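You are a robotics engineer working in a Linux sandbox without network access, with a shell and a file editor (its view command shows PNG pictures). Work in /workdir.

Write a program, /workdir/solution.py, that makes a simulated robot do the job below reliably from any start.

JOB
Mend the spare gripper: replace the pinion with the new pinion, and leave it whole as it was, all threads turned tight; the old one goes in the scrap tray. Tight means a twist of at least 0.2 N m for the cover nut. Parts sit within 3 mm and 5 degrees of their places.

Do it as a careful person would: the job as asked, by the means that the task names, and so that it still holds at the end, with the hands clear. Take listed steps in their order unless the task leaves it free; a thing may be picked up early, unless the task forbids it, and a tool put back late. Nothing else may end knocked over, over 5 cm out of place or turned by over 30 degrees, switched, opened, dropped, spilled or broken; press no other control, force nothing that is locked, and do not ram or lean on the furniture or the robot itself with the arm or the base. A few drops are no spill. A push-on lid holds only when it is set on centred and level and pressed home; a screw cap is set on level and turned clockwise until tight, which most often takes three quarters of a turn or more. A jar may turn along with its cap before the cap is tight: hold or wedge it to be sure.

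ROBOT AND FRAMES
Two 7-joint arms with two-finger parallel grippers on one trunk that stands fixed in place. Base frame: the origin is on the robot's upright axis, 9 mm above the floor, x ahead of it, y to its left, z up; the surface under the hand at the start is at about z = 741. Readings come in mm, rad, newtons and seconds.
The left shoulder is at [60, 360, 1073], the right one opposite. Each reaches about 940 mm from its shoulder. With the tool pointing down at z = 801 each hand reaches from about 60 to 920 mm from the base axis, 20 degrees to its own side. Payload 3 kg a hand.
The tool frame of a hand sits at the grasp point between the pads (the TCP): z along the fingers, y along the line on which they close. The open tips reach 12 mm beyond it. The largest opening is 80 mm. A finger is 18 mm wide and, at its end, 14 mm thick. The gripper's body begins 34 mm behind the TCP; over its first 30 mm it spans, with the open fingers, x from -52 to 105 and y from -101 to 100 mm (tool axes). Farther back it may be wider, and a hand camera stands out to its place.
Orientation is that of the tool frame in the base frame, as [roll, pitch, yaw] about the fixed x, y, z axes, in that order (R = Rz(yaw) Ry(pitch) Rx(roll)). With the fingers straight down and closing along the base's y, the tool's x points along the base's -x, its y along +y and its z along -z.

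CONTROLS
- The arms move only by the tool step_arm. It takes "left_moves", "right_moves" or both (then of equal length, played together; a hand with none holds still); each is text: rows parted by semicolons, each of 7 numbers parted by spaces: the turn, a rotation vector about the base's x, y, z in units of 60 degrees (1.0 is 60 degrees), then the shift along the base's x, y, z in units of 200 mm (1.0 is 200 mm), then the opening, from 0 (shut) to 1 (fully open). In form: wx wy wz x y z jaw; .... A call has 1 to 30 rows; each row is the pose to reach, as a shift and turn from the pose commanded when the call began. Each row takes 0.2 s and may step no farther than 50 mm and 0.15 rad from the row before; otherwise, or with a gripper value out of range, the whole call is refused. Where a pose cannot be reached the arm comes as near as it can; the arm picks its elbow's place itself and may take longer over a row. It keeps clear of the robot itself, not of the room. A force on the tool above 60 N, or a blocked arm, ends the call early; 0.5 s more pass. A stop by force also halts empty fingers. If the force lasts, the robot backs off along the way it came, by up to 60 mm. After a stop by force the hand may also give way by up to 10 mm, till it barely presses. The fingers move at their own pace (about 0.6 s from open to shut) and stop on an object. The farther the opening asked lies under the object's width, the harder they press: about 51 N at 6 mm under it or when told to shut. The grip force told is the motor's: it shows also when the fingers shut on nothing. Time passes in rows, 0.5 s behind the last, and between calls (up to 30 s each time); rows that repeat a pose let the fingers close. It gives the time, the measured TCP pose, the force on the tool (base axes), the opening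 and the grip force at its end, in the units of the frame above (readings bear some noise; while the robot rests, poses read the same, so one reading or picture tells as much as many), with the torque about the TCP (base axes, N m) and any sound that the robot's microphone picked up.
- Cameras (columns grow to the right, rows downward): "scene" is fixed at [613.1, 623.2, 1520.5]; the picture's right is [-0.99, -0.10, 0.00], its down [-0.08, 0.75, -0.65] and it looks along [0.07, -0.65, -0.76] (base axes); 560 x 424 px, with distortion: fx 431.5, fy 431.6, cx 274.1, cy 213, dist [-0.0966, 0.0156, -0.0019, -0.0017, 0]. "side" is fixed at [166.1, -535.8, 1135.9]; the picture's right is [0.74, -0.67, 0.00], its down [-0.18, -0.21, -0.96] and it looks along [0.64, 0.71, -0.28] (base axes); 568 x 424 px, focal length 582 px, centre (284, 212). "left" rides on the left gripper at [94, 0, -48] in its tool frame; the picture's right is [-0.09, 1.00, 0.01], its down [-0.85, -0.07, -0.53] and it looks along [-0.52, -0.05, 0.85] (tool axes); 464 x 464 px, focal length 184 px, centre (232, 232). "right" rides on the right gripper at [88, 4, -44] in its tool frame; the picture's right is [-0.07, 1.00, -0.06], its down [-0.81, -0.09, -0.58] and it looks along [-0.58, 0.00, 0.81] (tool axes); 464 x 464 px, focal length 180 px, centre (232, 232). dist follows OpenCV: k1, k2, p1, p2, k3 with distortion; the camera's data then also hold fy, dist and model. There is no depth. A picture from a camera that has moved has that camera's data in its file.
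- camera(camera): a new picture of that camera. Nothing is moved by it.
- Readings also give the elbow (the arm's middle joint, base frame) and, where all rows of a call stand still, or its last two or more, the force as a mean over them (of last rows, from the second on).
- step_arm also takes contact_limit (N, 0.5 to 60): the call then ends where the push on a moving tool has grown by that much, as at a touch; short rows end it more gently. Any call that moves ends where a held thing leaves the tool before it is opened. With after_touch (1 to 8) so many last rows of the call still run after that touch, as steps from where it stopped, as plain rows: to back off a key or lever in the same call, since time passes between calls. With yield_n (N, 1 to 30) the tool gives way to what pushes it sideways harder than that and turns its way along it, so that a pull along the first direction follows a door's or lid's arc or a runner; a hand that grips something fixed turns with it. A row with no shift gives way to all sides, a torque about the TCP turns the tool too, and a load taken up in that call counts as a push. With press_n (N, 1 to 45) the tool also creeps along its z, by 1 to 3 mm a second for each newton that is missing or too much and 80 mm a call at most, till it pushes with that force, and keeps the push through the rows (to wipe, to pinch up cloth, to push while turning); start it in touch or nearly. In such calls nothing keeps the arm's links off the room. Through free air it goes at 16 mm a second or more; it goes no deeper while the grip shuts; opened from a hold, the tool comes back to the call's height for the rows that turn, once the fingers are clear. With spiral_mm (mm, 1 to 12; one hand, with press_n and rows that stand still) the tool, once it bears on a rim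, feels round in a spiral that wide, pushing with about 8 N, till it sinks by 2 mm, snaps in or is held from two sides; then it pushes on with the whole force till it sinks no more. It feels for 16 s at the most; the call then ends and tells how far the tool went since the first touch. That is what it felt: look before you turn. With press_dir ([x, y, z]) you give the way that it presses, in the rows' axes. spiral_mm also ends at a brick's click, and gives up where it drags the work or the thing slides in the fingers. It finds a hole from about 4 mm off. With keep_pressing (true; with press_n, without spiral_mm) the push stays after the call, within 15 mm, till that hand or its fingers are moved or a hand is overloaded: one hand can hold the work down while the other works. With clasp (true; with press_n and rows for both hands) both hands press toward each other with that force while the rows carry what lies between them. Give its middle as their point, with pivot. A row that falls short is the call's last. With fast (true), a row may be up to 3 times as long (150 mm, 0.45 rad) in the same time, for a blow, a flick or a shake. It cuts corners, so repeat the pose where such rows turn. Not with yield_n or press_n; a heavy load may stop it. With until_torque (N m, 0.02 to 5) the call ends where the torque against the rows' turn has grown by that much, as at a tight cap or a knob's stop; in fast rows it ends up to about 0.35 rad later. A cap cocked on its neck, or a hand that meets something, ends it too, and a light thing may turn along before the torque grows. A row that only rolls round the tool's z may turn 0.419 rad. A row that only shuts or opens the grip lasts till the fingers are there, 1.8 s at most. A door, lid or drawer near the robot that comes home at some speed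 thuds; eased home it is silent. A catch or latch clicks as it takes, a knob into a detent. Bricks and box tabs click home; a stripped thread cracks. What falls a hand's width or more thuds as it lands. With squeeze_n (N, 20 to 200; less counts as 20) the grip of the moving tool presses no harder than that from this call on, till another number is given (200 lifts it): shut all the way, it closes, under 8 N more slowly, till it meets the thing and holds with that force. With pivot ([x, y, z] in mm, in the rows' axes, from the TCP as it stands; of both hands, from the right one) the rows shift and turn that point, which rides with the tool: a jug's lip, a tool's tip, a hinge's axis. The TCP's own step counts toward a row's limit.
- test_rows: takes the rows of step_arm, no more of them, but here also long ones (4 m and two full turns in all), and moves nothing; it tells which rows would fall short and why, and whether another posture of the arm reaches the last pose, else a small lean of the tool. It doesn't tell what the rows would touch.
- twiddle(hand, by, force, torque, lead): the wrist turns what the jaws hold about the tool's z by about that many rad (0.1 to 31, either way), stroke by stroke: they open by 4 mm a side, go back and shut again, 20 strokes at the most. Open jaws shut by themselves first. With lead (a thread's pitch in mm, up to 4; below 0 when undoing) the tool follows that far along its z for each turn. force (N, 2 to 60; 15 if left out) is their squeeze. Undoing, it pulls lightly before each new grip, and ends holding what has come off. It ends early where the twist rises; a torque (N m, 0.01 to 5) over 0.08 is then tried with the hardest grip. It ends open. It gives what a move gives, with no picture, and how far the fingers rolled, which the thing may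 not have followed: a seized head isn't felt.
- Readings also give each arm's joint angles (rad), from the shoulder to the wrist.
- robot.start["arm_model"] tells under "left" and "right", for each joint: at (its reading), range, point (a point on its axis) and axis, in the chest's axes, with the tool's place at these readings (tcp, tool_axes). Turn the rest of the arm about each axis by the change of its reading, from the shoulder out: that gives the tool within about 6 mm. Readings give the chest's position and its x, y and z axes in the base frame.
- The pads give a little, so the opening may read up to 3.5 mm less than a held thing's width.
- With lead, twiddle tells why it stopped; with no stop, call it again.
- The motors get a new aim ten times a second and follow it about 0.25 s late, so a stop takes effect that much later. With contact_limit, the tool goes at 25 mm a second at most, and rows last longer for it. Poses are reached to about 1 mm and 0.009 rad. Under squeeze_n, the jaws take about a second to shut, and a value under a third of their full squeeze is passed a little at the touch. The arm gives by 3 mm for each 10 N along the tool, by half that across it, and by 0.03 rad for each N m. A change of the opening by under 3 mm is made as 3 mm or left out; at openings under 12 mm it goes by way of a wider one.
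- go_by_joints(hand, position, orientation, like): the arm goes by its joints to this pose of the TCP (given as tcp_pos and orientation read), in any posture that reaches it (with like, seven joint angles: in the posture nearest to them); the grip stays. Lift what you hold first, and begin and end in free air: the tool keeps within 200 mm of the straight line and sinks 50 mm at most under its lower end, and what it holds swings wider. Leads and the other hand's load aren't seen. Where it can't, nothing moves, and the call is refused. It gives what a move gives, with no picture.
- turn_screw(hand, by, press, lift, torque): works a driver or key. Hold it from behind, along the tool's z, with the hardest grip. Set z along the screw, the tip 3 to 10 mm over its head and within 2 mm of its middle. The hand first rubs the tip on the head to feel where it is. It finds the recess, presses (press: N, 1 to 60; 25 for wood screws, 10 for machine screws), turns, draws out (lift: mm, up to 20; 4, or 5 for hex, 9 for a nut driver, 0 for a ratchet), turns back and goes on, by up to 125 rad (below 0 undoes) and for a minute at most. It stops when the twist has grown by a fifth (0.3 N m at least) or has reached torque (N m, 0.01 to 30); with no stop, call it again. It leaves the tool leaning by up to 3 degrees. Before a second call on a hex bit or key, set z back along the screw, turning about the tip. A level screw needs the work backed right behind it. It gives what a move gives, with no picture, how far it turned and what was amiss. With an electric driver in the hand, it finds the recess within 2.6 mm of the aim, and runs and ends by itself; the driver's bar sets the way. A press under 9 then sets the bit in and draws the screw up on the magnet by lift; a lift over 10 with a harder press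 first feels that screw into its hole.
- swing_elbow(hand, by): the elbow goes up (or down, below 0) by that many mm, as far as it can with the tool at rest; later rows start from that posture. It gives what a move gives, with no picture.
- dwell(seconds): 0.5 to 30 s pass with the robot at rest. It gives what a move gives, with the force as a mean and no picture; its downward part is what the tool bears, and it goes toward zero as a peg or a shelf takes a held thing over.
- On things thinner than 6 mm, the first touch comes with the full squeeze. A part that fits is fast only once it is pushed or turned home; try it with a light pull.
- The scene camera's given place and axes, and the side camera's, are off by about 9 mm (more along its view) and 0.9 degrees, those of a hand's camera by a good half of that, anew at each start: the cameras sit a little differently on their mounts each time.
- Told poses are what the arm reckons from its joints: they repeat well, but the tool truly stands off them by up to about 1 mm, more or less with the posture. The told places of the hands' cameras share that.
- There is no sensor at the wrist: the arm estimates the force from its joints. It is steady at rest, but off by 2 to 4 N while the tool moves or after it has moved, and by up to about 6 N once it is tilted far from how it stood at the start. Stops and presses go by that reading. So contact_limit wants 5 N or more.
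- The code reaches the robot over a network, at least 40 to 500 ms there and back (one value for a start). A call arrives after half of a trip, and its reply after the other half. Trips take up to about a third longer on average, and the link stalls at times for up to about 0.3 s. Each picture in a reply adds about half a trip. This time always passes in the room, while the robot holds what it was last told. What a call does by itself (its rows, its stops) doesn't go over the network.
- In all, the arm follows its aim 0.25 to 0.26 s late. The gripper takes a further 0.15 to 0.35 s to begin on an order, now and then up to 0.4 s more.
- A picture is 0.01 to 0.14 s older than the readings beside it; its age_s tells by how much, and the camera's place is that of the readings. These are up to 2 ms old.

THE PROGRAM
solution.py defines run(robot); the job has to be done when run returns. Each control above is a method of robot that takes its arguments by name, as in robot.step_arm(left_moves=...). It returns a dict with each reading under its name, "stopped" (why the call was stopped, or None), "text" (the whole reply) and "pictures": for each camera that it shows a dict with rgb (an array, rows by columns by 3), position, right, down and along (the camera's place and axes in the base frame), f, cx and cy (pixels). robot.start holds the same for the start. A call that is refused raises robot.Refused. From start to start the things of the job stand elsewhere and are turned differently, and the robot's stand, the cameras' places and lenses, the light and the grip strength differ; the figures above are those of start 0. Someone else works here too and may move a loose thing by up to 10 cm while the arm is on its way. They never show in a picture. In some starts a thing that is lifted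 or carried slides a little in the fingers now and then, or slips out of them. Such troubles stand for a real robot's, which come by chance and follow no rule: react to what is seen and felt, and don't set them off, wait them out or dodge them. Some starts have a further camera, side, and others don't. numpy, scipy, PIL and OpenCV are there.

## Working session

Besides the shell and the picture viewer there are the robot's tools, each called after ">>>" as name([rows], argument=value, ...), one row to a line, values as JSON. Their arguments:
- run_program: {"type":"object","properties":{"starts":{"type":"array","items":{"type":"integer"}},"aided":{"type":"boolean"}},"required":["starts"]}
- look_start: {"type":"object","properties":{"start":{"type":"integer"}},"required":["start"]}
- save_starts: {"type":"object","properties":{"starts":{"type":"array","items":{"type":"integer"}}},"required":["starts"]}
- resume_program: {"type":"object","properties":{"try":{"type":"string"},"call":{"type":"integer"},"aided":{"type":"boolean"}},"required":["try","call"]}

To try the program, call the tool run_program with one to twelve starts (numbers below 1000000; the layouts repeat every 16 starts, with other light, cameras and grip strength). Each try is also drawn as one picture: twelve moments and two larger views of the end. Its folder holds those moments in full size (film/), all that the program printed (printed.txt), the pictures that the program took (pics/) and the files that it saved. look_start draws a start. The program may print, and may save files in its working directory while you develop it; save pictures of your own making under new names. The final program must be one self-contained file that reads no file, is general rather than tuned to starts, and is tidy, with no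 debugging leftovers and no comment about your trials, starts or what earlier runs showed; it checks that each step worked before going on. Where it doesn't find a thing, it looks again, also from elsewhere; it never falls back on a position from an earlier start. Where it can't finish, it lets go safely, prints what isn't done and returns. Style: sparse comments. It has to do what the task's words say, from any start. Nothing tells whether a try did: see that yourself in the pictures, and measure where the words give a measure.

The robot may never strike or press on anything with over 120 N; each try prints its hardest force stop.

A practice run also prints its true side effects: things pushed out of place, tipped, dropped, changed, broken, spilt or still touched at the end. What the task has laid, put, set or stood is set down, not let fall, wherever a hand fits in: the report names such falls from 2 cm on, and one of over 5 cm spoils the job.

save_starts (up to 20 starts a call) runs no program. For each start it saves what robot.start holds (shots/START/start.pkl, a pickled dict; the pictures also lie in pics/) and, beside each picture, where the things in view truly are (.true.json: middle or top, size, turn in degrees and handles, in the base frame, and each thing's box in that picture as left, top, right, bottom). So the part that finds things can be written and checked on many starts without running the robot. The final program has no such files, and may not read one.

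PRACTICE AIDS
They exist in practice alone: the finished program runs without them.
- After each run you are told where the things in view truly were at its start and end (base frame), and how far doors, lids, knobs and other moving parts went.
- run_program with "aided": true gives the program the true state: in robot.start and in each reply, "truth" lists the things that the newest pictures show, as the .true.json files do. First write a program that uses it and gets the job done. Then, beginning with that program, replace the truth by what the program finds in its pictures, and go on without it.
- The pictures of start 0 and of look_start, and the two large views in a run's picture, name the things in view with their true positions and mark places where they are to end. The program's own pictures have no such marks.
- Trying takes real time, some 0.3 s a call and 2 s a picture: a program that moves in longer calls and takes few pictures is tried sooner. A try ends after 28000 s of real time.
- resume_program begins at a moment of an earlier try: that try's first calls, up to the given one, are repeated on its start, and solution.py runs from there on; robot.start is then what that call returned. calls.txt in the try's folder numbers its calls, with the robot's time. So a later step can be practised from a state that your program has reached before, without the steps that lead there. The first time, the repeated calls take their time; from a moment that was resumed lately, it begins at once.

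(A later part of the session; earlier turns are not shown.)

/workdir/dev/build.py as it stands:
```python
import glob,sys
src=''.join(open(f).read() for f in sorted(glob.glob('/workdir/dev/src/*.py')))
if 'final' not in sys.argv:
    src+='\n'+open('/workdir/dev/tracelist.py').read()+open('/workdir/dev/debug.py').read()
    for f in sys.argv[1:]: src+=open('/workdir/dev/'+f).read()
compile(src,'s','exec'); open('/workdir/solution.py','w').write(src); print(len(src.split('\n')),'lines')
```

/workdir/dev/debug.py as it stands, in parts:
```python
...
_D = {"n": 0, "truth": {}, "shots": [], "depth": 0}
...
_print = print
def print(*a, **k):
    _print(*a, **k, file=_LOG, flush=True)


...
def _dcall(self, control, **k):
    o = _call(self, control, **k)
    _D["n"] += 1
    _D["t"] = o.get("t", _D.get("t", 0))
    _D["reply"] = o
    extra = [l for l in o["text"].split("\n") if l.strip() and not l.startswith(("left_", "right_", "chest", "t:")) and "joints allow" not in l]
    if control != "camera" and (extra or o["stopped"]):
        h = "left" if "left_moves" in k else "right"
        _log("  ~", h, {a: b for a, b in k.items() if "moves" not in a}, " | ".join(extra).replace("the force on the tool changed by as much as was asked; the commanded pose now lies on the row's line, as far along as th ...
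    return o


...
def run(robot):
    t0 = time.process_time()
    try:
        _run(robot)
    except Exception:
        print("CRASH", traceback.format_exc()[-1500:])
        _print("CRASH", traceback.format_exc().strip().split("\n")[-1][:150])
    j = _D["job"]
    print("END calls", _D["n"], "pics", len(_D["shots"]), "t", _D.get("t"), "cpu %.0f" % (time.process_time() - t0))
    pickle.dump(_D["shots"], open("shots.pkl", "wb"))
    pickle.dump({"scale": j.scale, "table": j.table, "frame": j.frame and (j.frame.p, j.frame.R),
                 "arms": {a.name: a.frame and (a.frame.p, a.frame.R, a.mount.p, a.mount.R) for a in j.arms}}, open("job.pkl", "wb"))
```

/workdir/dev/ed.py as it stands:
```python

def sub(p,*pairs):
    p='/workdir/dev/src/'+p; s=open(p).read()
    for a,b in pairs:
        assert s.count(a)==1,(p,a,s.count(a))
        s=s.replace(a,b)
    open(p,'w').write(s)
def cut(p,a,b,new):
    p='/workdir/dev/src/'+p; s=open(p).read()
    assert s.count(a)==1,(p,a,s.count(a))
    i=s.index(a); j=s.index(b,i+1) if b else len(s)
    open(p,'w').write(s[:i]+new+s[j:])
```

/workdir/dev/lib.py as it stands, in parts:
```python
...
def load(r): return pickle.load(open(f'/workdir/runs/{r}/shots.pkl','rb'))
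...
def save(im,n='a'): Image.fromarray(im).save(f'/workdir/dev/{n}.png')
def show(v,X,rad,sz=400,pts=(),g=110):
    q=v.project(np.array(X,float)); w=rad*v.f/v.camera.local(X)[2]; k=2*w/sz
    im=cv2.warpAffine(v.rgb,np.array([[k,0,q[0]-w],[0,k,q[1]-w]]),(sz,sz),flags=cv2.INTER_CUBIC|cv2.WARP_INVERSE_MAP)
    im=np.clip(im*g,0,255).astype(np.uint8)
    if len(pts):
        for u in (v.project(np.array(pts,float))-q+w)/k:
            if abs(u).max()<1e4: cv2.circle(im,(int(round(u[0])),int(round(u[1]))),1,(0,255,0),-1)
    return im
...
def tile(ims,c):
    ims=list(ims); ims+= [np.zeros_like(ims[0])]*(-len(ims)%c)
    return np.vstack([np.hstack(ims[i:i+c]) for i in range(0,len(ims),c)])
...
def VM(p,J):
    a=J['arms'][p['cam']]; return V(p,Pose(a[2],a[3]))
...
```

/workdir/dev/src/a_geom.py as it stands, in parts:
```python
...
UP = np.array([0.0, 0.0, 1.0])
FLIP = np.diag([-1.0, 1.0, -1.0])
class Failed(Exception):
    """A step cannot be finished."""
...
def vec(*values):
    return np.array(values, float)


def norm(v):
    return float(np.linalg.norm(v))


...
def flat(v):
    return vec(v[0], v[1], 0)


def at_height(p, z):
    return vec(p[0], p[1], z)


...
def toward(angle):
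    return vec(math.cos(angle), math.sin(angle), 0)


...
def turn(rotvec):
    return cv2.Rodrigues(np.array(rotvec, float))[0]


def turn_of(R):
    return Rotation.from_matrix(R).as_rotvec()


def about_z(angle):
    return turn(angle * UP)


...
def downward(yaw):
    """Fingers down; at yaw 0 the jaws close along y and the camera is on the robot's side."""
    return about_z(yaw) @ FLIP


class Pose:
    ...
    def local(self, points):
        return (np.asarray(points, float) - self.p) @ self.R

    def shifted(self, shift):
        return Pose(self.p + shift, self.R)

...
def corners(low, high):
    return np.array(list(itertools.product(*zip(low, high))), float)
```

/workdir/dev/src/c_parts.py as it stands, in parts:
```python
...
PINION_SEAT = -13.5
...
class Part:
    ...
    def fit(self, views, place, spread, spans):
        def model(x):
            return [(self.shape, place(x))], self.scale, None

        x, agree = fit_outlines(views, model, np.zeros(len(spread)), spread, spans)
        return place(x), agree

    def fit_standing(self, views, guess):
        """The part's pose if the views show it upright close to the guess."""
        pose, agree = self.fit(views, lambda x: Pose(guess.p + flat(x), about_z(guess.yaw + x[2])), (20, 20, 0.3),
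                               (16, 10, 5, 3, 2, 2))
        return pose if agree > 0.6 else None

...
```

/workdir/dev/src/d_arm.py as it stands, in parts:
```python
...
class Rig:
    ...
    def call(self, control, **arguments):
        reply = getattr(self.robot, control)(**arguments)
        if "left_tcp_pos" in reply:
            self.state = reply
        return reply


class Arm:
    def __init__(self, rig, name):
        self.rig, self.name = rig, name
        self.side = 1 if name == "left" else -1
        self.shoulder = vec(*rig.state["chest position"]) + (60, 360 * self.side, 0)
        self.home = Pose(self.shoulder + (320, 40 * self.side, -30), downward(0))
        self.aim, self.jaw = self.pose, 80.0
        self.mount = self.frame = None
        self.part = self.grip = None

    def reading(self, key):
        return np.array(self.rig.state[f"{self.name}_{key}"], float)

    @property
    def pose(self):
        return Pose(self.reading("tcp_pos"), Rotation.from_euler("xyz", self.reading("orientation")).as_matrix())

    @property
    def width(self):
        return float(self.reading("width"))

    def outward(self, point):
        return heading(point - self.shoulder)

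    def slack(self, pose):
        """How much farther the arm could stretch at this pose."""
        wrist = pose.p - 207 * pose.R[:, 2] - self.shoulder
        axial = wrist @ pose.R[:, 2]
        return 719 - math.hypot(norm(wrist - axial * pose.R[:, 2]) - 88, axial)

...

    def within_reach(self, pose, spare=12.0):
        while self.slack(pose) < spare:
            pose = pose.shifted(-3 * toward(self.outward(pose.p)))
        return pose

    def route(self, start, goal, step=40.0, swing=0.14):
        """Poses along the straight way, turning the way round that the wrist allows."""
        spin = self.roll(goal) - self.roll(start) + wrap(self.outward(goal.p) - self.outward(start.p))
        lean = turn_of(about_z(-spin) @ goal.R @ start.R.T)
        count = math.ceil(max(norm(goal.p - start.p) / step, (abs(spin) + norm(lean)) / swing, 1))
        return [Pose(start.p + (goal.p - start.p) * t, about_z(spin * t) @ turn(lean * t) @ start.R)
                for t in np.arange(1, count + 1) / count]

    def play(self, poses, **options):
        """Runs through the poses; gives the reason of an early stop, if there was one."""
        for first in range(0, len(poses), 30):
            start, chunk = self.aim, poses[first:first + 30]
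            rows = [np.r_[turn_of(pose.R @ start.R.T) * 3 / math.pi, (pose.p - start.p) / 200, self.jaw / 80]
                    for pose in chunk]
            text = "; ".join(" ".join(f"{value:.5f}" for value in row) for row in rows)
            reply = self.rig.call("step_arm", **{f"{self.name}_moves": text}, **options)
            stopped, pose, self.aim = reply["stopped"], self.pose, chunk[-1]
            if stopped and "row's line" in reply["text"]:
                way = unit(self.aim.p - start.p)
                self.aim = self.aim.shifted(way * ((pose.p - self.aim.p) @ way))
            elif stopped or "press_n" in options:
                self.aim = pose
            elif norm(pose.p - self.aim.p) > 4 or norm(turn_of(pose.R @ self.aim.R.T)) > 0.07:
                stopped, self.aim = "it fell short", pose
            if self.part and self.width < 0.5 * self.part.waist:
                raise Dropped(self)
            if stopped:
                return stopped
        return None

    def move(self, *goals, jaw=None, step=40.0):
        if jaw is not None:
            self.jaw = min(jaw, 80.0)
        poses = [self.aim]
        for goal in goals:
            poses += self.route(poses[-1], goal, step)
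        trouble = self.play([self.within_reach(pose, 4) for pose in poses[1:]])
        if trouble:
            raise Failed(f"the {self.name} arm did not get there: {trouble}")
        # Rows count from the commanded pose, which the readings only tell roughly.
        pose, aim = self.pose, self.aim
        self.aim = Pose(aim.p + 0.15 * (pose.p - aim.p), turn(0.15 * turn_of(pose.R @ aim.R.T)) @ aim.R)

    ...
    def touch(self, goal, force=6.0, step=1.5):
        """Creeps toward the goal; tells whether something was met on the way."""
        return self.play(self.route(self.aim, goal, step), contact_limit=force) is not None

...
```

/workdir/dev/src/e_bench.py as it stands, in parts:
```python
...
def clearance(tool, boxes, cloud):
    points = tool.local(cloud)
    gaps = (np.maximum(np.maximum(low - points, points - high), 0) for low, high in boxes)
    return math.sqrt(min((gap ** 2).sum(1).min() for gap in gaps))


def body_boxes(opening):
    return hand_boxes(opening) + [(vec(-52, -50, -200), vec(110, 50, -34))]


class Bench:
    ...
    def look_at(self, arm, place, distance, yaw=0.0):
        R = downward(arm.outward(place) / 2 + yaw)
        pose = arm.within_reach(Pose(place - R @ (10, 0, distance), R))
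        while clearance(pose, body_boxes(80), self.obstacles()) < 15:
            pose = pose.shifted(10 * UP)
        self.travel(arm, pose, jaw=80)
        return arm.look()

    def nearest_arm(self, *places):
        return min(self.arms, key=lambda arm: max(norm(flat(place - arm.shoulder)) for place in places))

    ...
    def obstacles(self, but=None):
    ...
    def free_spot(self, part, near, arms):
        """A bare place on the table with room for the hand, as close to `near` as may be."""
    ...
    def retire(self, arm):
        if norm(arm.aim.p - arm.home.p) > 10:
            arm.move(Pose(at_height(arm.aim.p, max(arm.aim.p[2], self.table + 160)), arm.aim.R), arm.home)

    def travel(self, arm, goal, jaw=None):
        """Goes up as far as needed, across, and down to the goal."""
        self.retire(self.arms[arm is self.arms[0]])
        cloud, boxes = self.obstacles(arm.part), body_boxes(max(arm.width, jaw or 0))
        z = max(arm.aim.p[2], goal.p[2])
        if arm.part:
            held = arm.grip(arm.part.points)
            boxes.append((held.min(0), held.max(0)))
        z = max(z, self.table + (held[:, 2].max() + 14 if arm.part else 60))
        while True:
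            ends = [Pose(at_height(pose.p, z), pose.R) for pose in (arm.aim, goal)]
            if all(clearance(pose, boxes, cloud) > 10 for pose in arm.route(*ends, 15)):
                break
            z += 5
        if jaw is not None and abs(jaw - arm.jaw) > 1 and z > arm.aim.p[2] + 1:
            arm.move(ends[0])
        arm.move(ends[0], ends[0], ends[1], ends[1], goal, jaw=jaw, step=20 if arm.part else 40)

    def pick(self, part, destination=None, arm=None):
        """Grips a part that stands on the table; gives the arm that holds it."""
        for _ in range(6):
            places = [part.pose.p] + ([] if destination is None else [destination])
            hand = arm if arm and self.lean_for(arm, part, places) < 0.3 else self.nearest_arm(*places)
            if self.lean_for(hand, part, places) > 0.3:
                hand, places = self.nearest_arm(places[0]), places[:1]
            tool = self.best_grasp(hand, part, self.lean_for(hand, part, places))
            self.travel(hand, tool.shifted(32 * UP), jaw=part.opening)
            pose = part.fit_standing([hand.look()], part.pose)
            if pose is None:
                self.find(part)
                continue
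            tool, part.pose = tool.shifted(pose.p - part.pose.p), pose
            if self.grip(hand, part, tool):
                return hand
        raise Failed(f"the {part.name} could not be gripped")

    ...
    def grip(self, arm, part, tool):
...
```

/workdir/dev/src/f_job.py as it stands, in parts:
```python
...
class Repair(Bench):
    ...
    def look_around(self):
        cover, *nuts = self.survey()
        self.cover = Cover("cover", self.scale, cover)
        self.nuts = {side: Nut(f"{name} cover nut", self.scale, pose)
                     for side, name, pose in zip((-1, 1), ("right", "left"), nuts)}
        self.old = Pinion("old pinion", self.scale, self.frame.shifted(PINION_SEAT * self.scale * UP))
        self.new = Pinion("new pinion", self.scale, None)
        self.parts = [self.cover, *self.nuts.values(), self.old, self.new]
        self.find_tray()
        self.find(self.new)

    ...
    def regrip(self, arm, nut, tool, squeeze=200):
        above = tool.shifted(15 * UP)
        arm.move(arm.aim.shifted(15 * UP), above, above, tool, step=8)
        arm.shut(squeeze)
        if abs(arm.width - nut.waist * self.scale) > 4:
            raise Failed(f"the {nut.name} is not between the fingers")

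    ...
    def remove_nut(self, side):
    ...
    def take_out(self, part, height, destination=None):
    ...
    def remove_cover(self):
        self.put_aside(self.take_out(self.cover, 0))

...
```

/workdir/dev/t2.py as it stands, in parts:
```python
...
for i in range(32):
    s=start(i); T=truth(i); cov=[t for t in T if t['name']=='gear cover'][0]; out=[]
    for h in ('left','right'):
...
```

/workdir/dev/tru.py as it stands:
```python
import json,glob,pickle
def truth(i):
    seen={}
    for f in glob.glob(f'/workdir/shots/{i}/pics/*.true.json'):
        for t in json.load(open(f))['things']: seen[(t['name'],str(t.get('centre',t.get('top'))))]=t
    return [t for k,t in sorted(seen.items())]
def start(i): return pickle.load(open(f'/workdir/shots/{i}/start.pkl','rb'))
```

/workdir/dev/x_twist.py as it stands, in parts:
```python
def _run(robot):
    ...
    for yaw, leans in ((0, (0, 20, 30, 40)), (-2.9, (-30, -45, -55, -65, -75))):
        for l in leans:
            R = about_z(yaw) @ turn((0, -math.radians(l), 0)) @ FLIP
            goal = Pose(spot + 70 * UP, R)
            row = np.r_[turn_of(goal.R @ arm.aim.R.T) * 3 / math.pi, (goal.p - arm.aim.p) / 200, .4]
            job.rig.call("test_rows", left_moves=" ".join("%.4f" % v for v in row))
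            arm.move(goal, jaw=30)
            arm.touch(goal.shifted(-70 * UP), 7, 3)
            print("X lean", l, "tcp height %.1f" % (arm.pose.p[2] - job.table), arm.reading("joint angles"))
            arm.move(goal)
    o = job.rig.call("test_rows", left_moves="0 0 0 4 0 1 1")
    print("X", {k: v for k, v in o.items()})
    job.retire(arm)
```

View /workdir/dev/a.png

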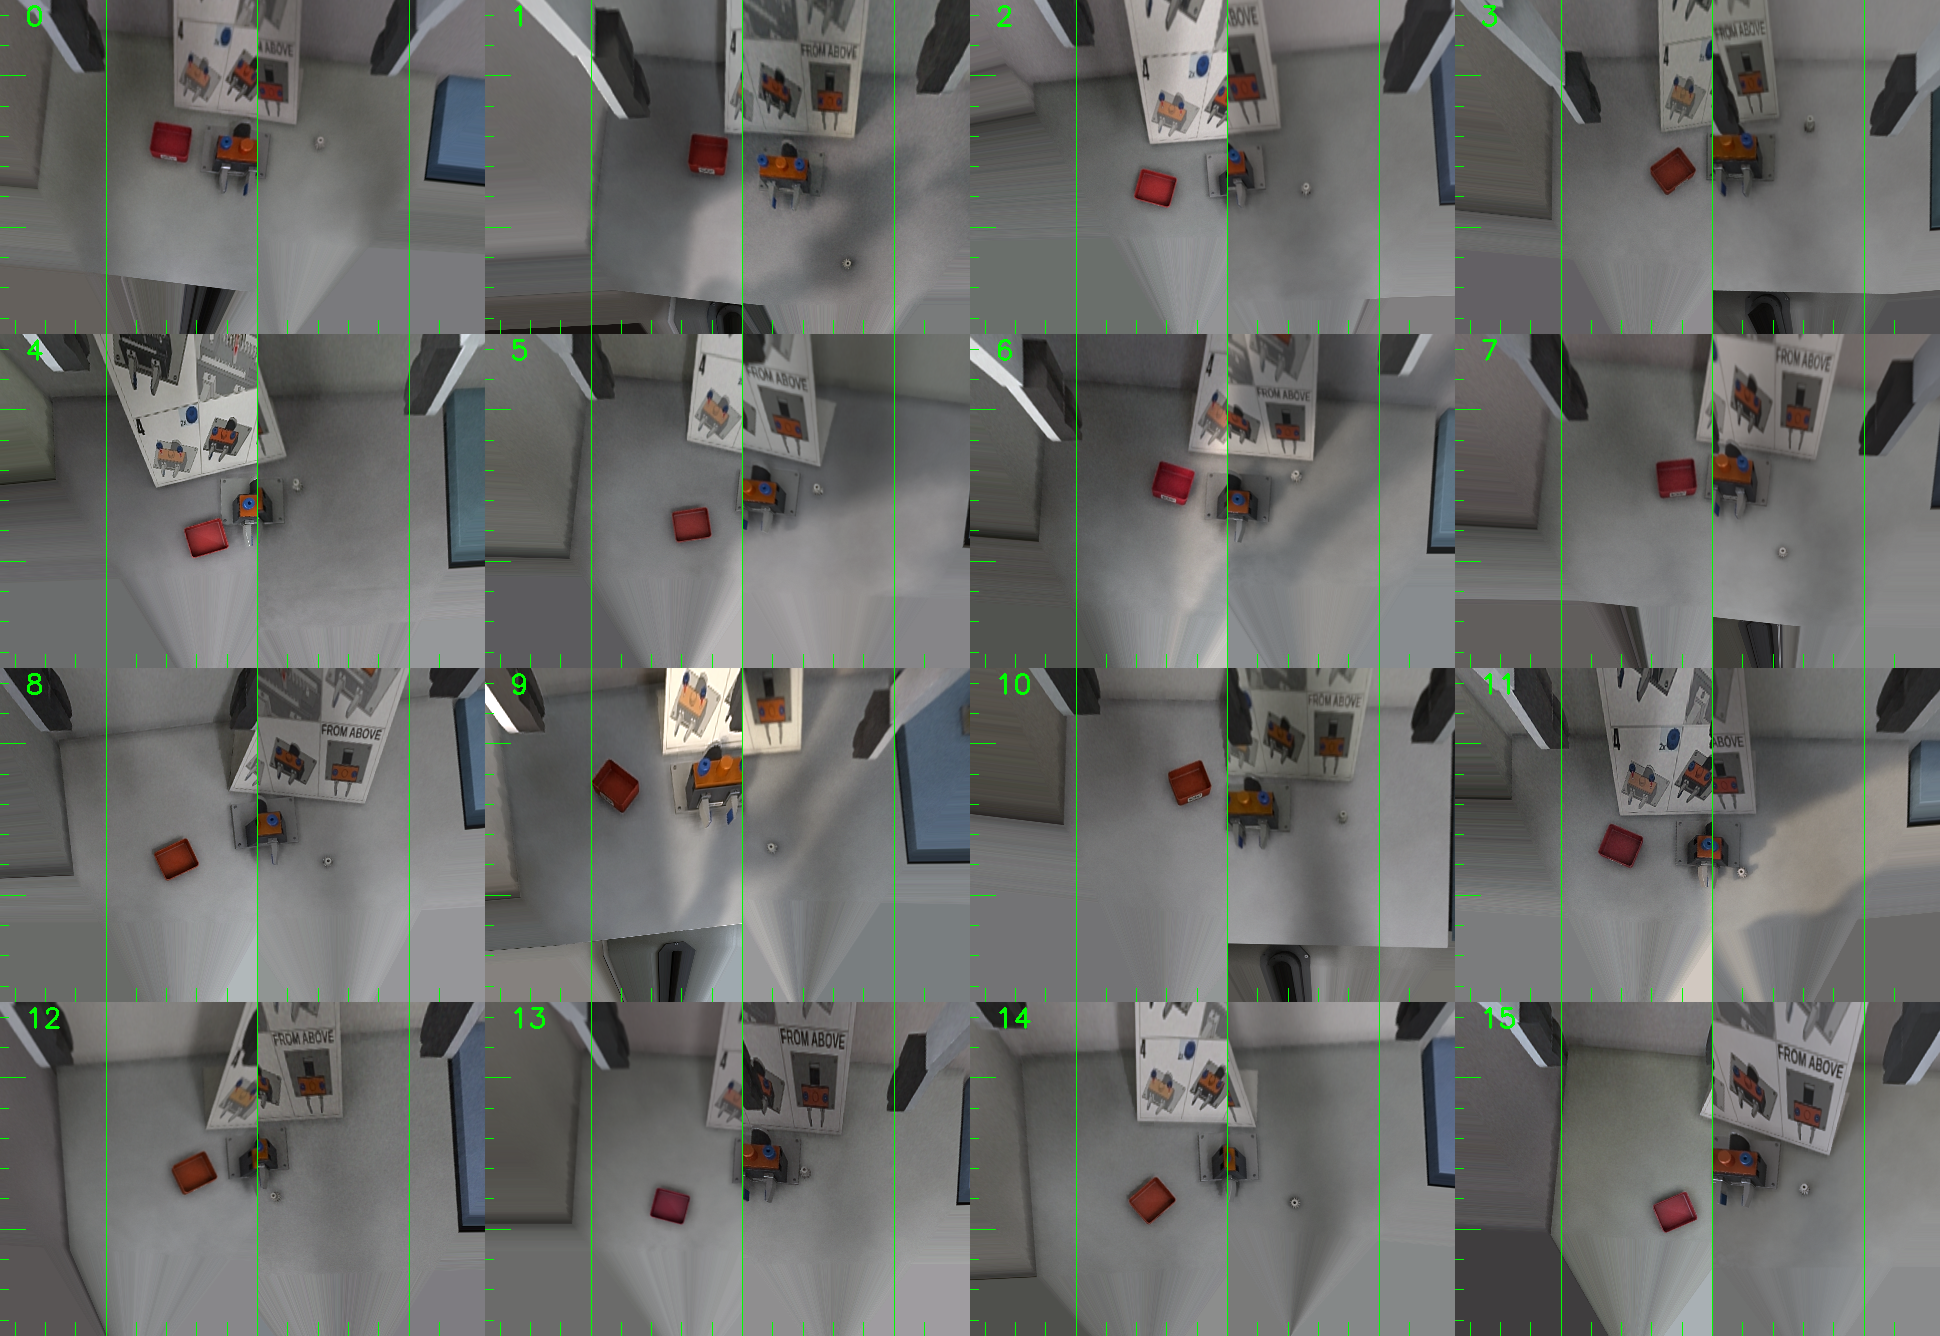

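```bash
cd /workdir/dev; python - <<'E'
from ed import *
sub('d_arm.py',('self.shoulder + (320, 40 * self.side, -30)','self.shoulder + (290, -70, -30)'))
cut('e_bench.py','    def travel(','    def pick(','''    def travel(self, arm, goal, jaw=None):
        """Goes to the goal over whatever stands between, no higher than that takes."""
        self.retire(self.arms[arm is self.arms[0]])
        cloud, boxes = self.obstacles(arm.part), body_boxes(max(arm.width, jaw or 0))
        if arm.part:
            held = arm.grip(arm.part.points)
            boxes.append((held.min(0), held.max(0)))
        way, heights = [arm.aim] + arm.route(arm.aim, goal, 12), []
        for pose in way:
            pose = Pose(at_height(pose.p, self.table + (12 if arm.part else 45) + depth_below(pose, boxes)), pose.R)
            while clearance(pose, boxes, cloud) < 12:
                pose = pose.shifted(4 * UP)
            heights.append(pose.p[2])
        places = np.array([pose.p[:2] for pose in way])
        apart = np.linalg.norm(places[:, None] - places, axis=2)
        heights = (heights - 2.5 * np.maximum(apart - 12, 0)).max(1)
        if not arm.part:
            heights = np.maximum(heights, [pose.p[2] for pose in way])
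        way = [Pose(at_height(pose.p, z), pose.R) for pose, z in zip(way, heights)]
        if jaw is not None and abs(jaw - arm.jaw) > 1 and heights[0] > arm.aim.p[2] + 1:
            arm.move(way[0])
        arm.move(*way, goal, jaw=jaw, step=20 if arm.part else 35)

''')
sub('e_bench.py',('''def body_boxes(''','''def depth_below(tool, boxes):
    return -min((corners(*box) @ tool.R[2]).min() for box in boxes)


def body_boxes('''))
cut('d_arm.py','''        poses = [self.aim]
        for goal in goals:''','        if trouble:','''        poses = [self.aim]
        for start, goal in zip((self.aim,) + goals, goals):
            for pose in self.route(start, goal, step / 4, 0.035):
                if len(poses) > 1 and norm(pose.p - poses[-2].p) < step and pose.angle_to(poses[-2]) < 0.14:
                    poses.pop()
                poses.append(pose)
        trouble = self.play([self.within_reach(pose, 4) for pose in poses[1:]])
''')
sub('d_arm.py',('norm(turn_of(pose.R @ self.aim.R.T)) > 0.07','pose.angle_to(self.aim) > 0.07'))
sub('a_geom.py',('''    @property
    def yaw(''','''    def angle_to(self, other):
        return math.acos(np.clip(((self.R * other.R).sum() - 1) / 2, -1, 1))

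    @property
    def yaw('''))
sub('f_job.py',('arm.move(arm.aim.shifted(15 * UP), above, above, tool, step=8)','arm.move(arm.aim.shifted(15 * UP), above, tool, step=8)'))
sub('c_parts.py',('''        pose, agree = self.fit(views, lambda x: Pose(guess.p + flat(x), about_z(guess.yaw + x[2])), (20, 20, 0.3),''','''        pose, agree = self.fit(views, lambda x: Pose(guess.p + x[:3], about_z(guess.yaw + x[3])), (20, 20, 2, 0.3),'''))
E
cat > x_drop.py <<'E'

def _true(job, name, near):
    best = None
    for cam in ("scene", "left", "right"):
        for t in job.rig.call("camera", camera=cam)["truth"]:
            if t["name"] == name and all(norm(vec(*t["centre"]) - c) > 6 for c in _D.setdefault("lying", [])):
                if best is None or norm(t["centre"] - near) < norm(best["centre"] - near):
                    best = t
    return best


def _run(robot):
    job = Repair(robot)
    rng = np.random.default_rng(int(abs(robot.start["left_tcp_pos"][0]) * 10))
    job.look_around()
    _D["lying"] = [job.nuts[1].pose.p + 8.3 * UP]

    def drop(arm, goal):
        """Plays part of the carry and opens on the way."""
        part, play = arm.part, arm.play
        def cutplay(poses, **k):
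            n = int(rng.integers(2, min(len(poses), 26) + 1)) if len(poses) > 2 else len(poses)
            high = [i for i, p in enumerate(poses[:26]) if p.p[2] > job.table + 55]
            if high: n = int(rng.choice(high)) + 1
            n = max(n - 1, 0)
            chunk = (poses + poses[-1:] * 3)[:n + 3]
            rows = [np.r_[turn_of(p.R @ arm.aim.R.T) * 3 / math.pi, (p.p - arm.aim.p) / 200, 0 if i < n else part.opening / 80] for i, p in enumerate(chunk)]
            job.rig.call("step_arm", **{arm.name + "_moves": "; ".join(" ".join("%.5f" % v for v in r) for r in rows)})
            arm.aim, arm.jaw = arm.pose, part.opening
        arm.play = cutplay
        job.travel(arm, Pose(goal, downward(job.frame.yaw)))
        del arm.play
        arm.part, part.pose = None, None
        at = arm.aim.p
        arm.move(Pose(at_height(at, job.table + 200), arm.aim.R))
        job.rig.call("dwell", seconds=3)
        name = {"cover": "gear cover", "old pinion": "pinion", "new pinion": "new pinion"}.get(part.name, "cover nut")
        t = _true(job, name, at)
        if t is None:
            print("X", part.name, "LOST")
            return
        c = vec(*t["centre"])
        _D["lying"].append(c)
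        a = job.nearest_arm(c)
        first = len(_D["shots"])
        for yaw, d in ((0, 130), (-1.2, 70), (0, 70), (1.2, 70)):
            job.look_at(a, c, d, yaw)
        print("X", part.name, "from", job.frame.local(at), "to", job.frame.local(c), "tilt", t["tilt"], "yaw", t["yaw"], "views", first)
        part.pose = Pose(c + (0, 0, 5))

    def aside(arm, arms=None):
        drop(arm, job.free_spot(arm.part, arm.aim.p, [arm]) + 32 * UP)
    job.put_aside = aside
    job.remove_nut(-1)
    job.remove_nut(1)
    job.remove_cover()
    try:
        drop(job.take_out(job.old, PINION_SEAT), job.frame((-30, 140, -20)))
    except Failed as e:
        print("X", e)
    drop(job.pick(job.new, job.frame.p), job.frame((-5, 0, 42)))
    arm = job.arms[1]
    spot = vec(450, -400, job.table)
    job.travel(arm, Pose(spot + 120 * UP, downward(0)), jaw=30)
    for yaw, leans, x in ((0, (-30, -45, -55, -65, -75, 0), 450), (0, (20, 28, 36, 0), 680)):
        for l in leans:
            goal = Pose((x, -430, job.table + 75), about_z(yaw) @ turn((0, -math.radians(l), 0)) @ FLIP)
            arm.move(goal, jaw=30)
            arm.touch(goal.shifted(-70 * UP), 7, 3)
            print("X lean", l, "tcp height %.1f" % (arm.pose.p[2] - job.table), arm.reading("joint angles"))
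            arm.move(goal)
E
python build.py x_drop.py
```

```text
1311 lines
```

>>> run_program(starts=[16,17,18,19,20,21,22,23,24,27,14,15], aided=true)

```text
start 16: the program ran to its end; ended at 690 s after 319 calls; force stops 0; side effects: none; picture: runs/019_start16/film.png
truly, at the start (base frame, mm): new pinion middle [771.0, -201.0, 753.0], turned 56.0 degrees; gear cover middle [704.0, 82.0, 814.0], turned -97.0 degrees; cover nut middle [710.0, 135.0, 818.0], turned 62.0 degrees; cover nut middle [697.0, 29.0, 817.0], turned -97.0 degrees; scrap tray inside top [765.0, 286.0, 745.0], turned -100.0 degrees; scrap tray middle [765.0, 286.0, 755.0], turned -100.0 degrees
truly, at the end (base frame, mm): new pinion middle [720.0, -21.0, 761.0], turned 50.0 degrees; gear cover middle [630.0, 195.0, 780.0], turned -76.0 degrees; cover nut middle [675.0, 202.0, 755.0], turned -133.0 degrees; cover nut middle [652.0, -110.0, 750.0], turned -126.0 degrees; pinion middle [780.0, 206.0, 753.0], turned 149.0 degrees; scrap tray inside top [765.0, 288.0, 745.0], turned -101.0 degrees

start 17: the program ran to its end; ended at 623 s after 334 calls; force stops 0; side effects: none; picture: runs/019_start17/film.png
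truly, at the start (base frame, mm): new pinion middle [379.0, -340.0, 757.0], turned 132.0 degrees; gear cover middle [645.0, -155.0, 814.0], turned -96.0 degrees; cover nut middle [650.0, -105.0, 818.0], turned -179.0 degrees; cover nut middle [640.0, -204.0, 817.0], turned -96.0 degrees; scrap tray inside top [732.0, 120.0, 750.0], turned -97.0 degrees; scrap tray middle [732.0, 120.0, 759.0], turned -97.0 degrees; gripper leaflet middle [903.0, -153.0, 883.0], turned -94.0 degrees
truly, at the end (base frame, mm): new pinion middle [800.0, -50.0, 763.0], turned 86.0 degrees; gear cover middle [550.0, -146.0, 803.0], turned -95.0 degrees; cover nut middle [562.0, 11.0, 760.0], turned 45.0 degrees; cover nut middle [573.0, -216.0, 754.0], turned -11.0 degrees; pinion middle [650.0, -128.0, 806.0], turned 15.0 degrees; scrap tray inside top [732.0, 120.0, 750.0], turned -97.0 degrees; gripper leaflet middle [907.0, -151.0, 883.0], turned -95.0 degrees

start 18: the program ran to its end; ended at 580 s after 276 calls; force stops 0; side effects: none; picture: runs/019_start18/film.png
truly, at the start (base frame, mm): new pinion middle [612.0, -257.0, 762.0], turned 148.0 degrees; gear cover middle [641.0, -30.0, 817.0], turned -85.0 degrees; cover nut middle [637.0, 17.0, 821.0], turned -116.0 degrees; cover nut middle [645.0, -78.0, 821.0], turned -78.0 degrees; scrap tray inside top [623.0, 233.0, 755.0], turned -105.0 degrees; scrap tray middle [623.0, 233.0, 765.0], turned -105.0 degrees; gripper leaflet middle [885.0, 45.0, 889.0], turned -86.0 degrees
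truly, at the end (base frame, mm):

start 19: the simulator could not run this start; take another

start 20: the program ran to its end; ended at 735 s after 356 calls; force stops 0; side effects: none; picture: runs/019_start20/film.png
truly, at the start (base frame, mm): new pinion middle [742.0, -132.0, 760.0], turned -56.0 degrees; gear cover middle [657.0, 19.0, 819.0], turned -88.0 degrees; cover nut middle [655.0, 71.0, 823.0], turned -88.0 degrees; cover nut middle [658.0, -33.0, 825.0], turned -141.0 degrees; scrap tray inside top [572.0, 173.0, 753.0], turned -73.0 degrees; scrap tray middle [572.0, 173.0, 762.0], turned -73.0 degrees; gripper leaflet middle [887.0, 143.0, 888.0], turned -76.0 degrees
truly, at the end (base frame, mm): new pinion middle [492.0, 1.0, 763.0], turned -43.0 degrees; gear cover middle [577.0, -115.0, 760.0], turned -65.0 degrees; cover nut middle [504.0, 24.0, 757.0], turned -67.0 degrees; cover nut middle [332.0, -626.0, 763.0], turned -121.0 degrees; pinion middle [653.0, 46.0, 809.0], turned 53.0 degrees; scrap tray inside top [572.0, 173.0, 753.0], turned -73.0 degrees; scrap tray middle [572.0, 173.0, 762.0], turned -73.0 degrees

start 21: the program ran to its end; ended at 504 s after 258 calls; force stops 0; side effects: none; picture: runs/019_start21/film.png
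truly, at the start (base frame, mm): new pinion middle [723.0, -248.0, 759.0], turned 107.0 degrees; gear cover middle [687.0, -81.0, 814.0], turned -97.0 degrees; cover nut middle [692.0, -33.0, 818.0], turned -179.0 degrees; cover nut middle [681.0, -130.0, 818.0], turned -83.0 degrees; scrap tray inside top [617.0, 168.0, 752.0], turned -82.0 degrees; scrap tray middle [617.0, 168.0, 761.0], turned -82.0 degrees
truly, at the end (base frame, mm):

start 22: the program ran to its end; ended at 657 s after 306 calls; force stops 1, the hardest at 60 N; side effects: gr worn was dropped, not set down; picture: runs/019_start22/film.png
truly, at the start (base frame, mm): new pinion middle [775.0, -233.0, 763.0], turned 4.0 degrees; gear cover middle [672.0, -35.0, 824.0], turned -94.0 degrees; cover nut middle [676.0, 18.0, 829.0], turned -60.0 degrees; cover nut middle [668.0, -89.0, 829.0], turned 119.0 degrees; scrap tray inside top [748.0, 178.0, 755.0], turned -107.0 degrees; scrap tray middle [748.0, 178.0, 765.0], turned -107.0 degrees
truly, at the end (base frame, mm): new pinion middle [724.0, -201.0, 763.0], turned -12.0 degrees; gear cover middle [591.0, -155.0, 763.0], turned -94.0 degrees; cover nut middle [626.0, 100.0, 760.0], turned -14.0 degrees; cover nut middle [649.0, -240.0, 760.0], turned -4.0 degrees; pinion middle [432.0, 199.0, 763.0], turned 81.0 degrees; scrap tray inside top [748.0, 178.0, 755.0], turned -107.0 degrees; gripper leaflet middle [942.0, -88.0, 882.0], turned -95.0 degrees

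start 23: the program ran to its end; ended at 782 s after 346 calls; force stops 0; side effects: none; picture: runs/019_start23/film.png
truly, at the start (base frame, mm): new pinion middle [531.0, -232.0, 753.0], turned -109.0 degrees; gear cover middle [728.0, -81.0, 810.0], turned -96.0 degrees; cover nut middle [733.0, -31.0, 814.0], turned -96.0 degrees; cover nut middle [722.0, -132.0, 815.0], turned -77.0 degrees; scrap tray inside top [757.0, 117.0, 745.0], turned -84.0 degrees; scrap tray middle [757.0, 117.0, 754.0], turned -84.0 degrees
truly, at the end (base frame, mm):

start 24: the program ran to its end; ended at 674 s after 338 calls; force stops 0; side effects: none; picture: runs/019_start24/film.png
truly, at the start (base frame, mm): new pinion middle [609.0, -225.0, 759.0], turned 150.0 degrees; gear cover middle [697.0, -25.0, 817.0], turned -84.0 degrees; cover nut middle [692.0, 26.0, 821.0], turned -84.0 degrees; cover nut middle [702.0, -76.0, 821.0], turned -84.0 degrees; scrap tray inside top [613.0, 269.0, 751.0], turned -65.0 degrees; scrap tray middle [613.0, 269.0, 761.0], turned -65.0 degrees
truly, at the end (base frame, mm):

start 27: the program ran to its end; ended at 634 s after 334 calls; force stops 0; side effects: none; picture: runs/019_start27/film.png
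truly, at the start (base frame, mm): new pinion middle [583.0, -98.0, 771.0], turned 105.0 degrees; gear cover middle [637.0, 15.0, 829.0], turned -91.0 degrees; cover nut middle [637.0, 66.0, 832.0], turned -91.0 degrees; cover nut middle [636.0, -36.0, 832.0], turned -91.0 degrees; scrap tray inside top [659.0, 293.0, 764.0], turned -113.0 degrees; scrap tray middle [659.0, 293.0, 773.0], turned -113.0 degrees; gripper leaflet middle [870.0, 80.0, 899.0], turned -89.0 degrees
truly, at the end (base frame, mm): new pinion middle [504.0, -84.0, 771.0], turned 105.0 degrees; gear cover middle [463.0, 18.0, 771.0], turned -80.0 degrees; cover nut middle [575.0, 151.0, 768.0], turned -130.0 degrees; cover nut middle [656.0, -142.0, 768.0], turned 101.0 degrees; pinion middle [638.0, 41.0, 822.0], turned -27.0 degrees; scrap tray inside top [659.0, 293.0, 764.0], turned -113.0 degrees; scrap tray middle [659.0, 293.0, 773.0], turned -113.0 degrees

start 14: the program ran to its end; ended at 542 s after 284 calls; force stops 0; side effects: none; picture: runs/019_start14/film.png
truly, at the start (base frame, mm): new pinion middle [592.0, -223.0, 769.0], turned 101.0 degrees; gear cover middle [696.0, -2.0, 828.0], turned -87.0 degrees; cover nut middle [693.0, 50.0, 832.0], turned -38.0 degrees; cover nut middle [698.0, -53.0, 831.0], turned 90.0 degrees; scrap tray inside top [590.0, 253.0, 761.0], turned -49.0 degrees; scrap tray middle [590.0, 253.0, 770.0], turned -49.0 degrees
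truly, at the end (base frame, mm):

start 15: the program ran to its end; ended at 561 s after 276 calls; force stops 0; side effects: none; picture: runs/019_start15/film.png
truly, at the start (base frame, mm): new pinion middle [630.0, -306.0, 761.0], turned 123.0 degrees; gear cover middle [678.0, -116.0, 820.0], turned -96.0 degrees; cover nut middle [683.0, -64.0, 824.0], turned 142.0 degrees; cover nut middle [673.0, -168.0, 823.0], turned -96.0 degrees; scrap tray inside top [556.0, 129.0, 753.0], turned -67.0 degrees; scrap tray middle [556.0, 129.0, 763.0], turned -67.0 degrees; gripper leaflet middle [906.0, -204.0, 891.0], turned -109.0 degrees
truly, at the end (base frame, mm):
```

```bash
cd /workdir/runs; grep "^X" 019_start*/log.txt | grep -v lean | sed 's/019_start//; s/.log.txt:X//' | sort -k2,3; grep -h "^X lean" 019_start{14,24}/log.txt
```

```text
14 cover LOST
15 cover LOST
18 cover LOST
21 cover LOST
23 cover LOST
24 cover LOST
16 cover from [-82.8  69.5  30. ] to [-86.4 103.9 -22.7] tilt 24 yaw -76.0 views 37
17 cover from [-121.5   -1.8   23.2] to [-95.3  -1.2  -0.6] tilt 0 yaw -95.0 views 37
20 cover from [-102.  -128.    24.1] to [ -84.2 -131.1  -48.7] tilt 0 yaw -65.0 views 37
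22 cover from [ -94.6 -107.8   24.9] to [ -72.5 -124.9  -50. ] tilt 0 yaw -94.0 views 37
27 cover from [-164.1    1.5   -0.6] to [-173.4    0.5  -47.8] tilt 180 yaw -80.0 views 37
14 left cover nut LOST
15 left cover nut LOST
16 left cover nut from [-32.6  96.7  35.9] to [-44.9 110.7 -47.7] tilt 155 yaw -145.0 views 31
17 left cover nut from [-55.7 128.9  -4.9] to [-99.9 156.1 -43.6] tilt 90 yaw 45.0 views 31
18 left cover nut LOST
20 left cover nut from [-162.7   55.7  -22.8] to [-149.7    8.1  -51.7] tilt 180 yaw -67.0 views 31
21 left cover nut LOST
22 left cover nut from [-67.3 155.7  -9.7] to [-55.1 131.9 -53. ] tilt 0 yaw -14.0 views 31
23 left cover nut from [-53.7 115.1  -1.2] to [-141.1   97.1  -49.9] tilt 180 yaw 162.0 views 31
24 left cover nut LOST
27 left cover nut from [-73.4 148.8 -12. ] to [-63.4 135.1 -50.8] tilt 0 yaw -130.0 views 31
14 new pinion LOST
15 new pinion LOST
16 new pinion from [ 18.3 -63.1  52.5] to [  27.9 -100.3  -41.7] tilt 0 yaw 50.0 views 49
17 new pinion from [-5.   0.6 50.4] to [143.2 120.6 -40.6] tilt 90 yaw 86.0 views 49
18 new pinion LOST
20 new pinion from [-5.4 -0.3 42.5] to [-165.4  -12.4  -45.7] tilt 126 yaw -43.0 views 49
21 new pinion LOST
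22 new pinion from [ 53.7 -92.9  41.8] to [  63.3 -161.7  -50. ] tilt 180 yaw -12.0 views 49
23 new pinion LOST
24 new pinion LOST
27 new pinion from [-33.7 -72.6  47. ] to [-130.9 -100.9  -47.8] tilt 0 yaw 105.0 views 49
14 old pinion LOST
15 old pinion LOST
16 old pinion from [-29.9 139.4  -1.4] to [ 61.3 132.1 -49.7] tilt 0 yaw 149.0 views 43
17 old pinion from [-10.2  46.3  52.2] to [ 2.3 27.2  2.4] tilt 107 yaw 15.0 views 43
18 old pinion LOST
20 old pinion from [-9.5 46.9 54.5] to [-2.  27.3  0.3] tilt 130 yaw 66.0 views 43
21 old pinion LOST
22 old pinion from [-17.4  82.6  52.5] to [-255.4  217.4  -50. ] tilt 0 yaw 81.0 views 43
23 old pinion LOST
24 old pinion LOST
27 old pinion from [-10.4  47.   50.6] to [ 1.2 26.   3.2] tilt 91 yaw -27.0 views 43
14 right cover nut from [  -3.3 -142.2   -7.8] to [  -1.2 -138.3  -51.1] tilt 0 yaw 108.0 views 26
15 right cover nut from [ -66.  -122.2  -15.4] to [ -50.6 -117.6  -47.9] tilt 46 yaw 60.0 views 26
16 right cover nut from [ -12.  -149.6   -7.4] to [ -29.4 -196.6  -52.7] tilt 180 yaw -126.0 views 26
17 right cover nut from [  -1.8 -104.1   27.2] to [-65.  -68.4 -49.6] tilt 0 yaw -11.0 views 26
18 right cover nut LOST
20 right cover nut from [  -0.8 -112.    14.2] to [-345.9 -633.8  -45.7] tilt 90 yaw -121.0 views 26
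21 right cover nut from [ -27.4 -123.   -12. ] to [ -33.7 -198.8  -47.8] tilt 0 yaw 135.0 views 26
22 right cover nut from [  -6.7 -132.7   -7.9] to [  -8.8 -205.8  -53. ] tilt 180 yaw -4.0 views 26
23 right cover nut from [ -1.9 -93.9  30.9] to [  -1.5 -190.2  -49.9] tilt 180 yaw 173.0 views 26
24 right cover nut from [ -3.6 -83.2  42.8] to [ -93.6 -350.2  -47.9] tilt 47 yaw -68.0 views 26
27 right cover nut from [ -2.4 -93.6  30.5] to [  21.9 -156.7  -50.8] tilt 180 yaw 101.0 views 26
X lean -30 tcp height 15.2 [-1.   0.6  0.8  2.3 -0.6  1.   0.3]
X lean -45 tcp height 14.6 [-0.8  0.7  0.7  2.1 -0.5  1.4  0.3]
X lean -55 tcp height 16.8 [-0.8  0.8  0.7  2.  -0.5  1.6  0.3]
X lean -65 tcp height 28.3 [-0.7  0.9  0.6  1.8 -0.4  1.8  0.3]
X lean -75 tcp height 38.3 [-0.6  1.   0.6  1.7 -0.4  2.   0.3]
X lean 0 tcp height 12.3 [-0.9  0.4  0.5  2.6 -0.9  0.2  0.5]
X lean 20 tcp height 14.6 [-0.5  0.7  0.3  2.  -1.   0.1  0.6]
X lean 28 tcp height 15.1 [-0.2  0.7 -0.1  2.  -1.  -0.2  0.8]
X lean 36 tcp height 15.4 [ 0.1  0.8 -0.4  2.1 -0.8 -0.5  0.8]
X lean 0 tcp height 12.5 [-0.7  0.9  0.6  1.9 -0.8  0.7  0.4]
X lean -30 tcp height 15.0 [-2.4 -0.7  2.3  2.3  0.5  1.  -0.5]
X lean -45 tcp height 14.7 [-2.4 -0.9  2.3  2.1  0.5  1.3 -0.5]
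X lean -55 tcp height 16.4 [-2.5 -1.   2.3  2.   0.5  1.5 -0.5]
X lean -65 tcp height 27.8 [-2.5 -1.1  2.3  1.8  0.4  1.7 -0.6]
X lean -75 tcp height 38.3 [-2.5 -1.2  2.3  1.7  0.4  2.  -0.6]
X lean 0 tcp height 12.4 [-2.1 -0.7  2.2  2.5  1.4  0.6 -1.1]
X lean 20 tcp height 14.7 [-2.4 -1.   2.3  2.   1.6  0.5 -1.2]
X lean 28 tcp height 15.0 [-2.4 -1.   2.3  2.   1.9  0.5 -1.4]
X lean 36 tcp height 15.2 [-2.4 -1.   2.3  2.   2.2  0.5 -1.7]
X lean 0 tcp height 12.1 [-2.4 -1.1  2.2  1.8  1.1  0.9 -0.7]
```

```bash
cd /workdir/dev; ls ../runs/019_start19 2>&1 | head; grep -n "while " src/*.py; python - <<'E'
from ed import *
cut('d_arm.py','    def within_reach(','    def route(','''    def within_reach(self, pose, spare=12.0):
        inward = -toward(self.outward(pose.p))
        for pull in range(0, 400, 3):
            if self.slack(pose.shifted(pull * inward)) >= spare:
                return pose.shifted(pull * inward)
        raise Failed(f"the place is out of the {self.name} arm's reach")

''')
sub('e_bench.py',('''        while clearance(pose, body_boxes(80), self.obstacles()) < 15:
            pose = pose.shifted(10 * UP)
        self.travel(arm, pose, jaw=80)''','''        self.travel(arm, raised(pose, body_boxes(80), self.obstacles()), jaw=80)'''),
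('''            while clearance(pose, boxes, cloud) < 12:
                pose = pose.shifted(4 * UP)
            heights.append(pose.p[2])''','''            heights.append(raised(pose, boxes, cloud).p[2])'''),
('def depth_below(','''def raised(tool, boxes, cloud):
    """The pose lifted till the boxes are clear of the cloud."""
    lift = next((lift for lift in range(0, 200, 4) if clearance(tool.shifted(lift * UP), boxes, cloud) >= 10), 200)
    return tool.shifted(lift * UP)


def depth_below('''))
p='/workdir/dev/debug.py'; s=open(p).read()
s=s.replace('''    t0 = time.process_time()
''','''    t0 = time.process_time()
    try:
        import signal

        def _alarm(*a):
            raise RuntimeError("WATCHDOG")
        signal.signal(signal.SIGVTALRM, _alarm)
        signal.setitimer(signal.ITIMER_VIRTUAL, 900)
    except Exception as e:
        _print("no watchdog", e)
''').replace('''    _D["n"] += 1
''','''    _D["n"] += 1
    if _D["n"] > 2500 or time.time() - _D.setdefault("t0", time.time()) > 3000:
        raise RuntimeError("WATCHDOG calls")
''')
open(p,'w').write(s)
E
grep -n "while " src/*.py; cat > t3.py <<'E'
from lib import *
import re
from tru import start
print([ (i,np.round(Pose(s[h+'_tcp_pos'],Rotation.from_euler('xyz',s[h+'_orientation']).as_matrix()).local(s['pictures'][h]['position'])).tolist(),round(s['pictures'][h]['f'])) for i in (0,1,2,3,7,9,14,24,30) for s in [start(i)] for h in ('right',)])
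D=[]
for f in sorted(glob.glob('../runs/019_*/log.txt')):
    r=f.split('/')[2]
    for l in open(f):
        m=re.match(r'X (.*) from .* to \[(.*)\] tilt (\d+) yaw (\S+) views (\d+)',l)
        if m:
            J=job(r); D.append((r,m[1],Pose(*J['frame'])([float(a) for a in m[2].split()]),int(m[3]),float(m[4]),int(m[5])))
pickle.dump(D,open('drops.pkl','wb'))
ims=[]
for r,n,c,t,y,k in D:
    if 'pinion' in n and (t or 'new' in n) or n=='cover' and t or 'nut' in n and r[-2:] in('15','16','17') :
        S=load(r); J=job(r)
        for i in (1,2,3): ims.append(show(VM(S[k+i],J),c,80 if n=='cover' else 30,210))
save(tile(ims,9))
E
python t3.py
```

```text
log.txt
pics
printed.txt
solution.py
src/d_arm.py:56:        while self.slack(pose) < spare:
src/e_bench.py:112:        while clearance(pose, body_boxes(80), self.obstacles()) < 15:
src/e_bench.py:219:            while clearance(pose, boxes, cloud) < 12:
[(0, [88.0, 4.0, -45.0], 180), (1, [91.0, -3.0, -46.0], 193), (2, [95.0, -2.0, -49.0], 209), (3, [86.0, 5.0, -45.0], 178), (7, [91.0, 4.0, -49.0], 211), (9, [87.0, -1.0, -47.0], 205), (14, [91.0, 4.0, -45.0], 189), (24, [86.0, -6.0, -45.0], 220), (30, [90.0, -0.0, -45.0], 190)]
```

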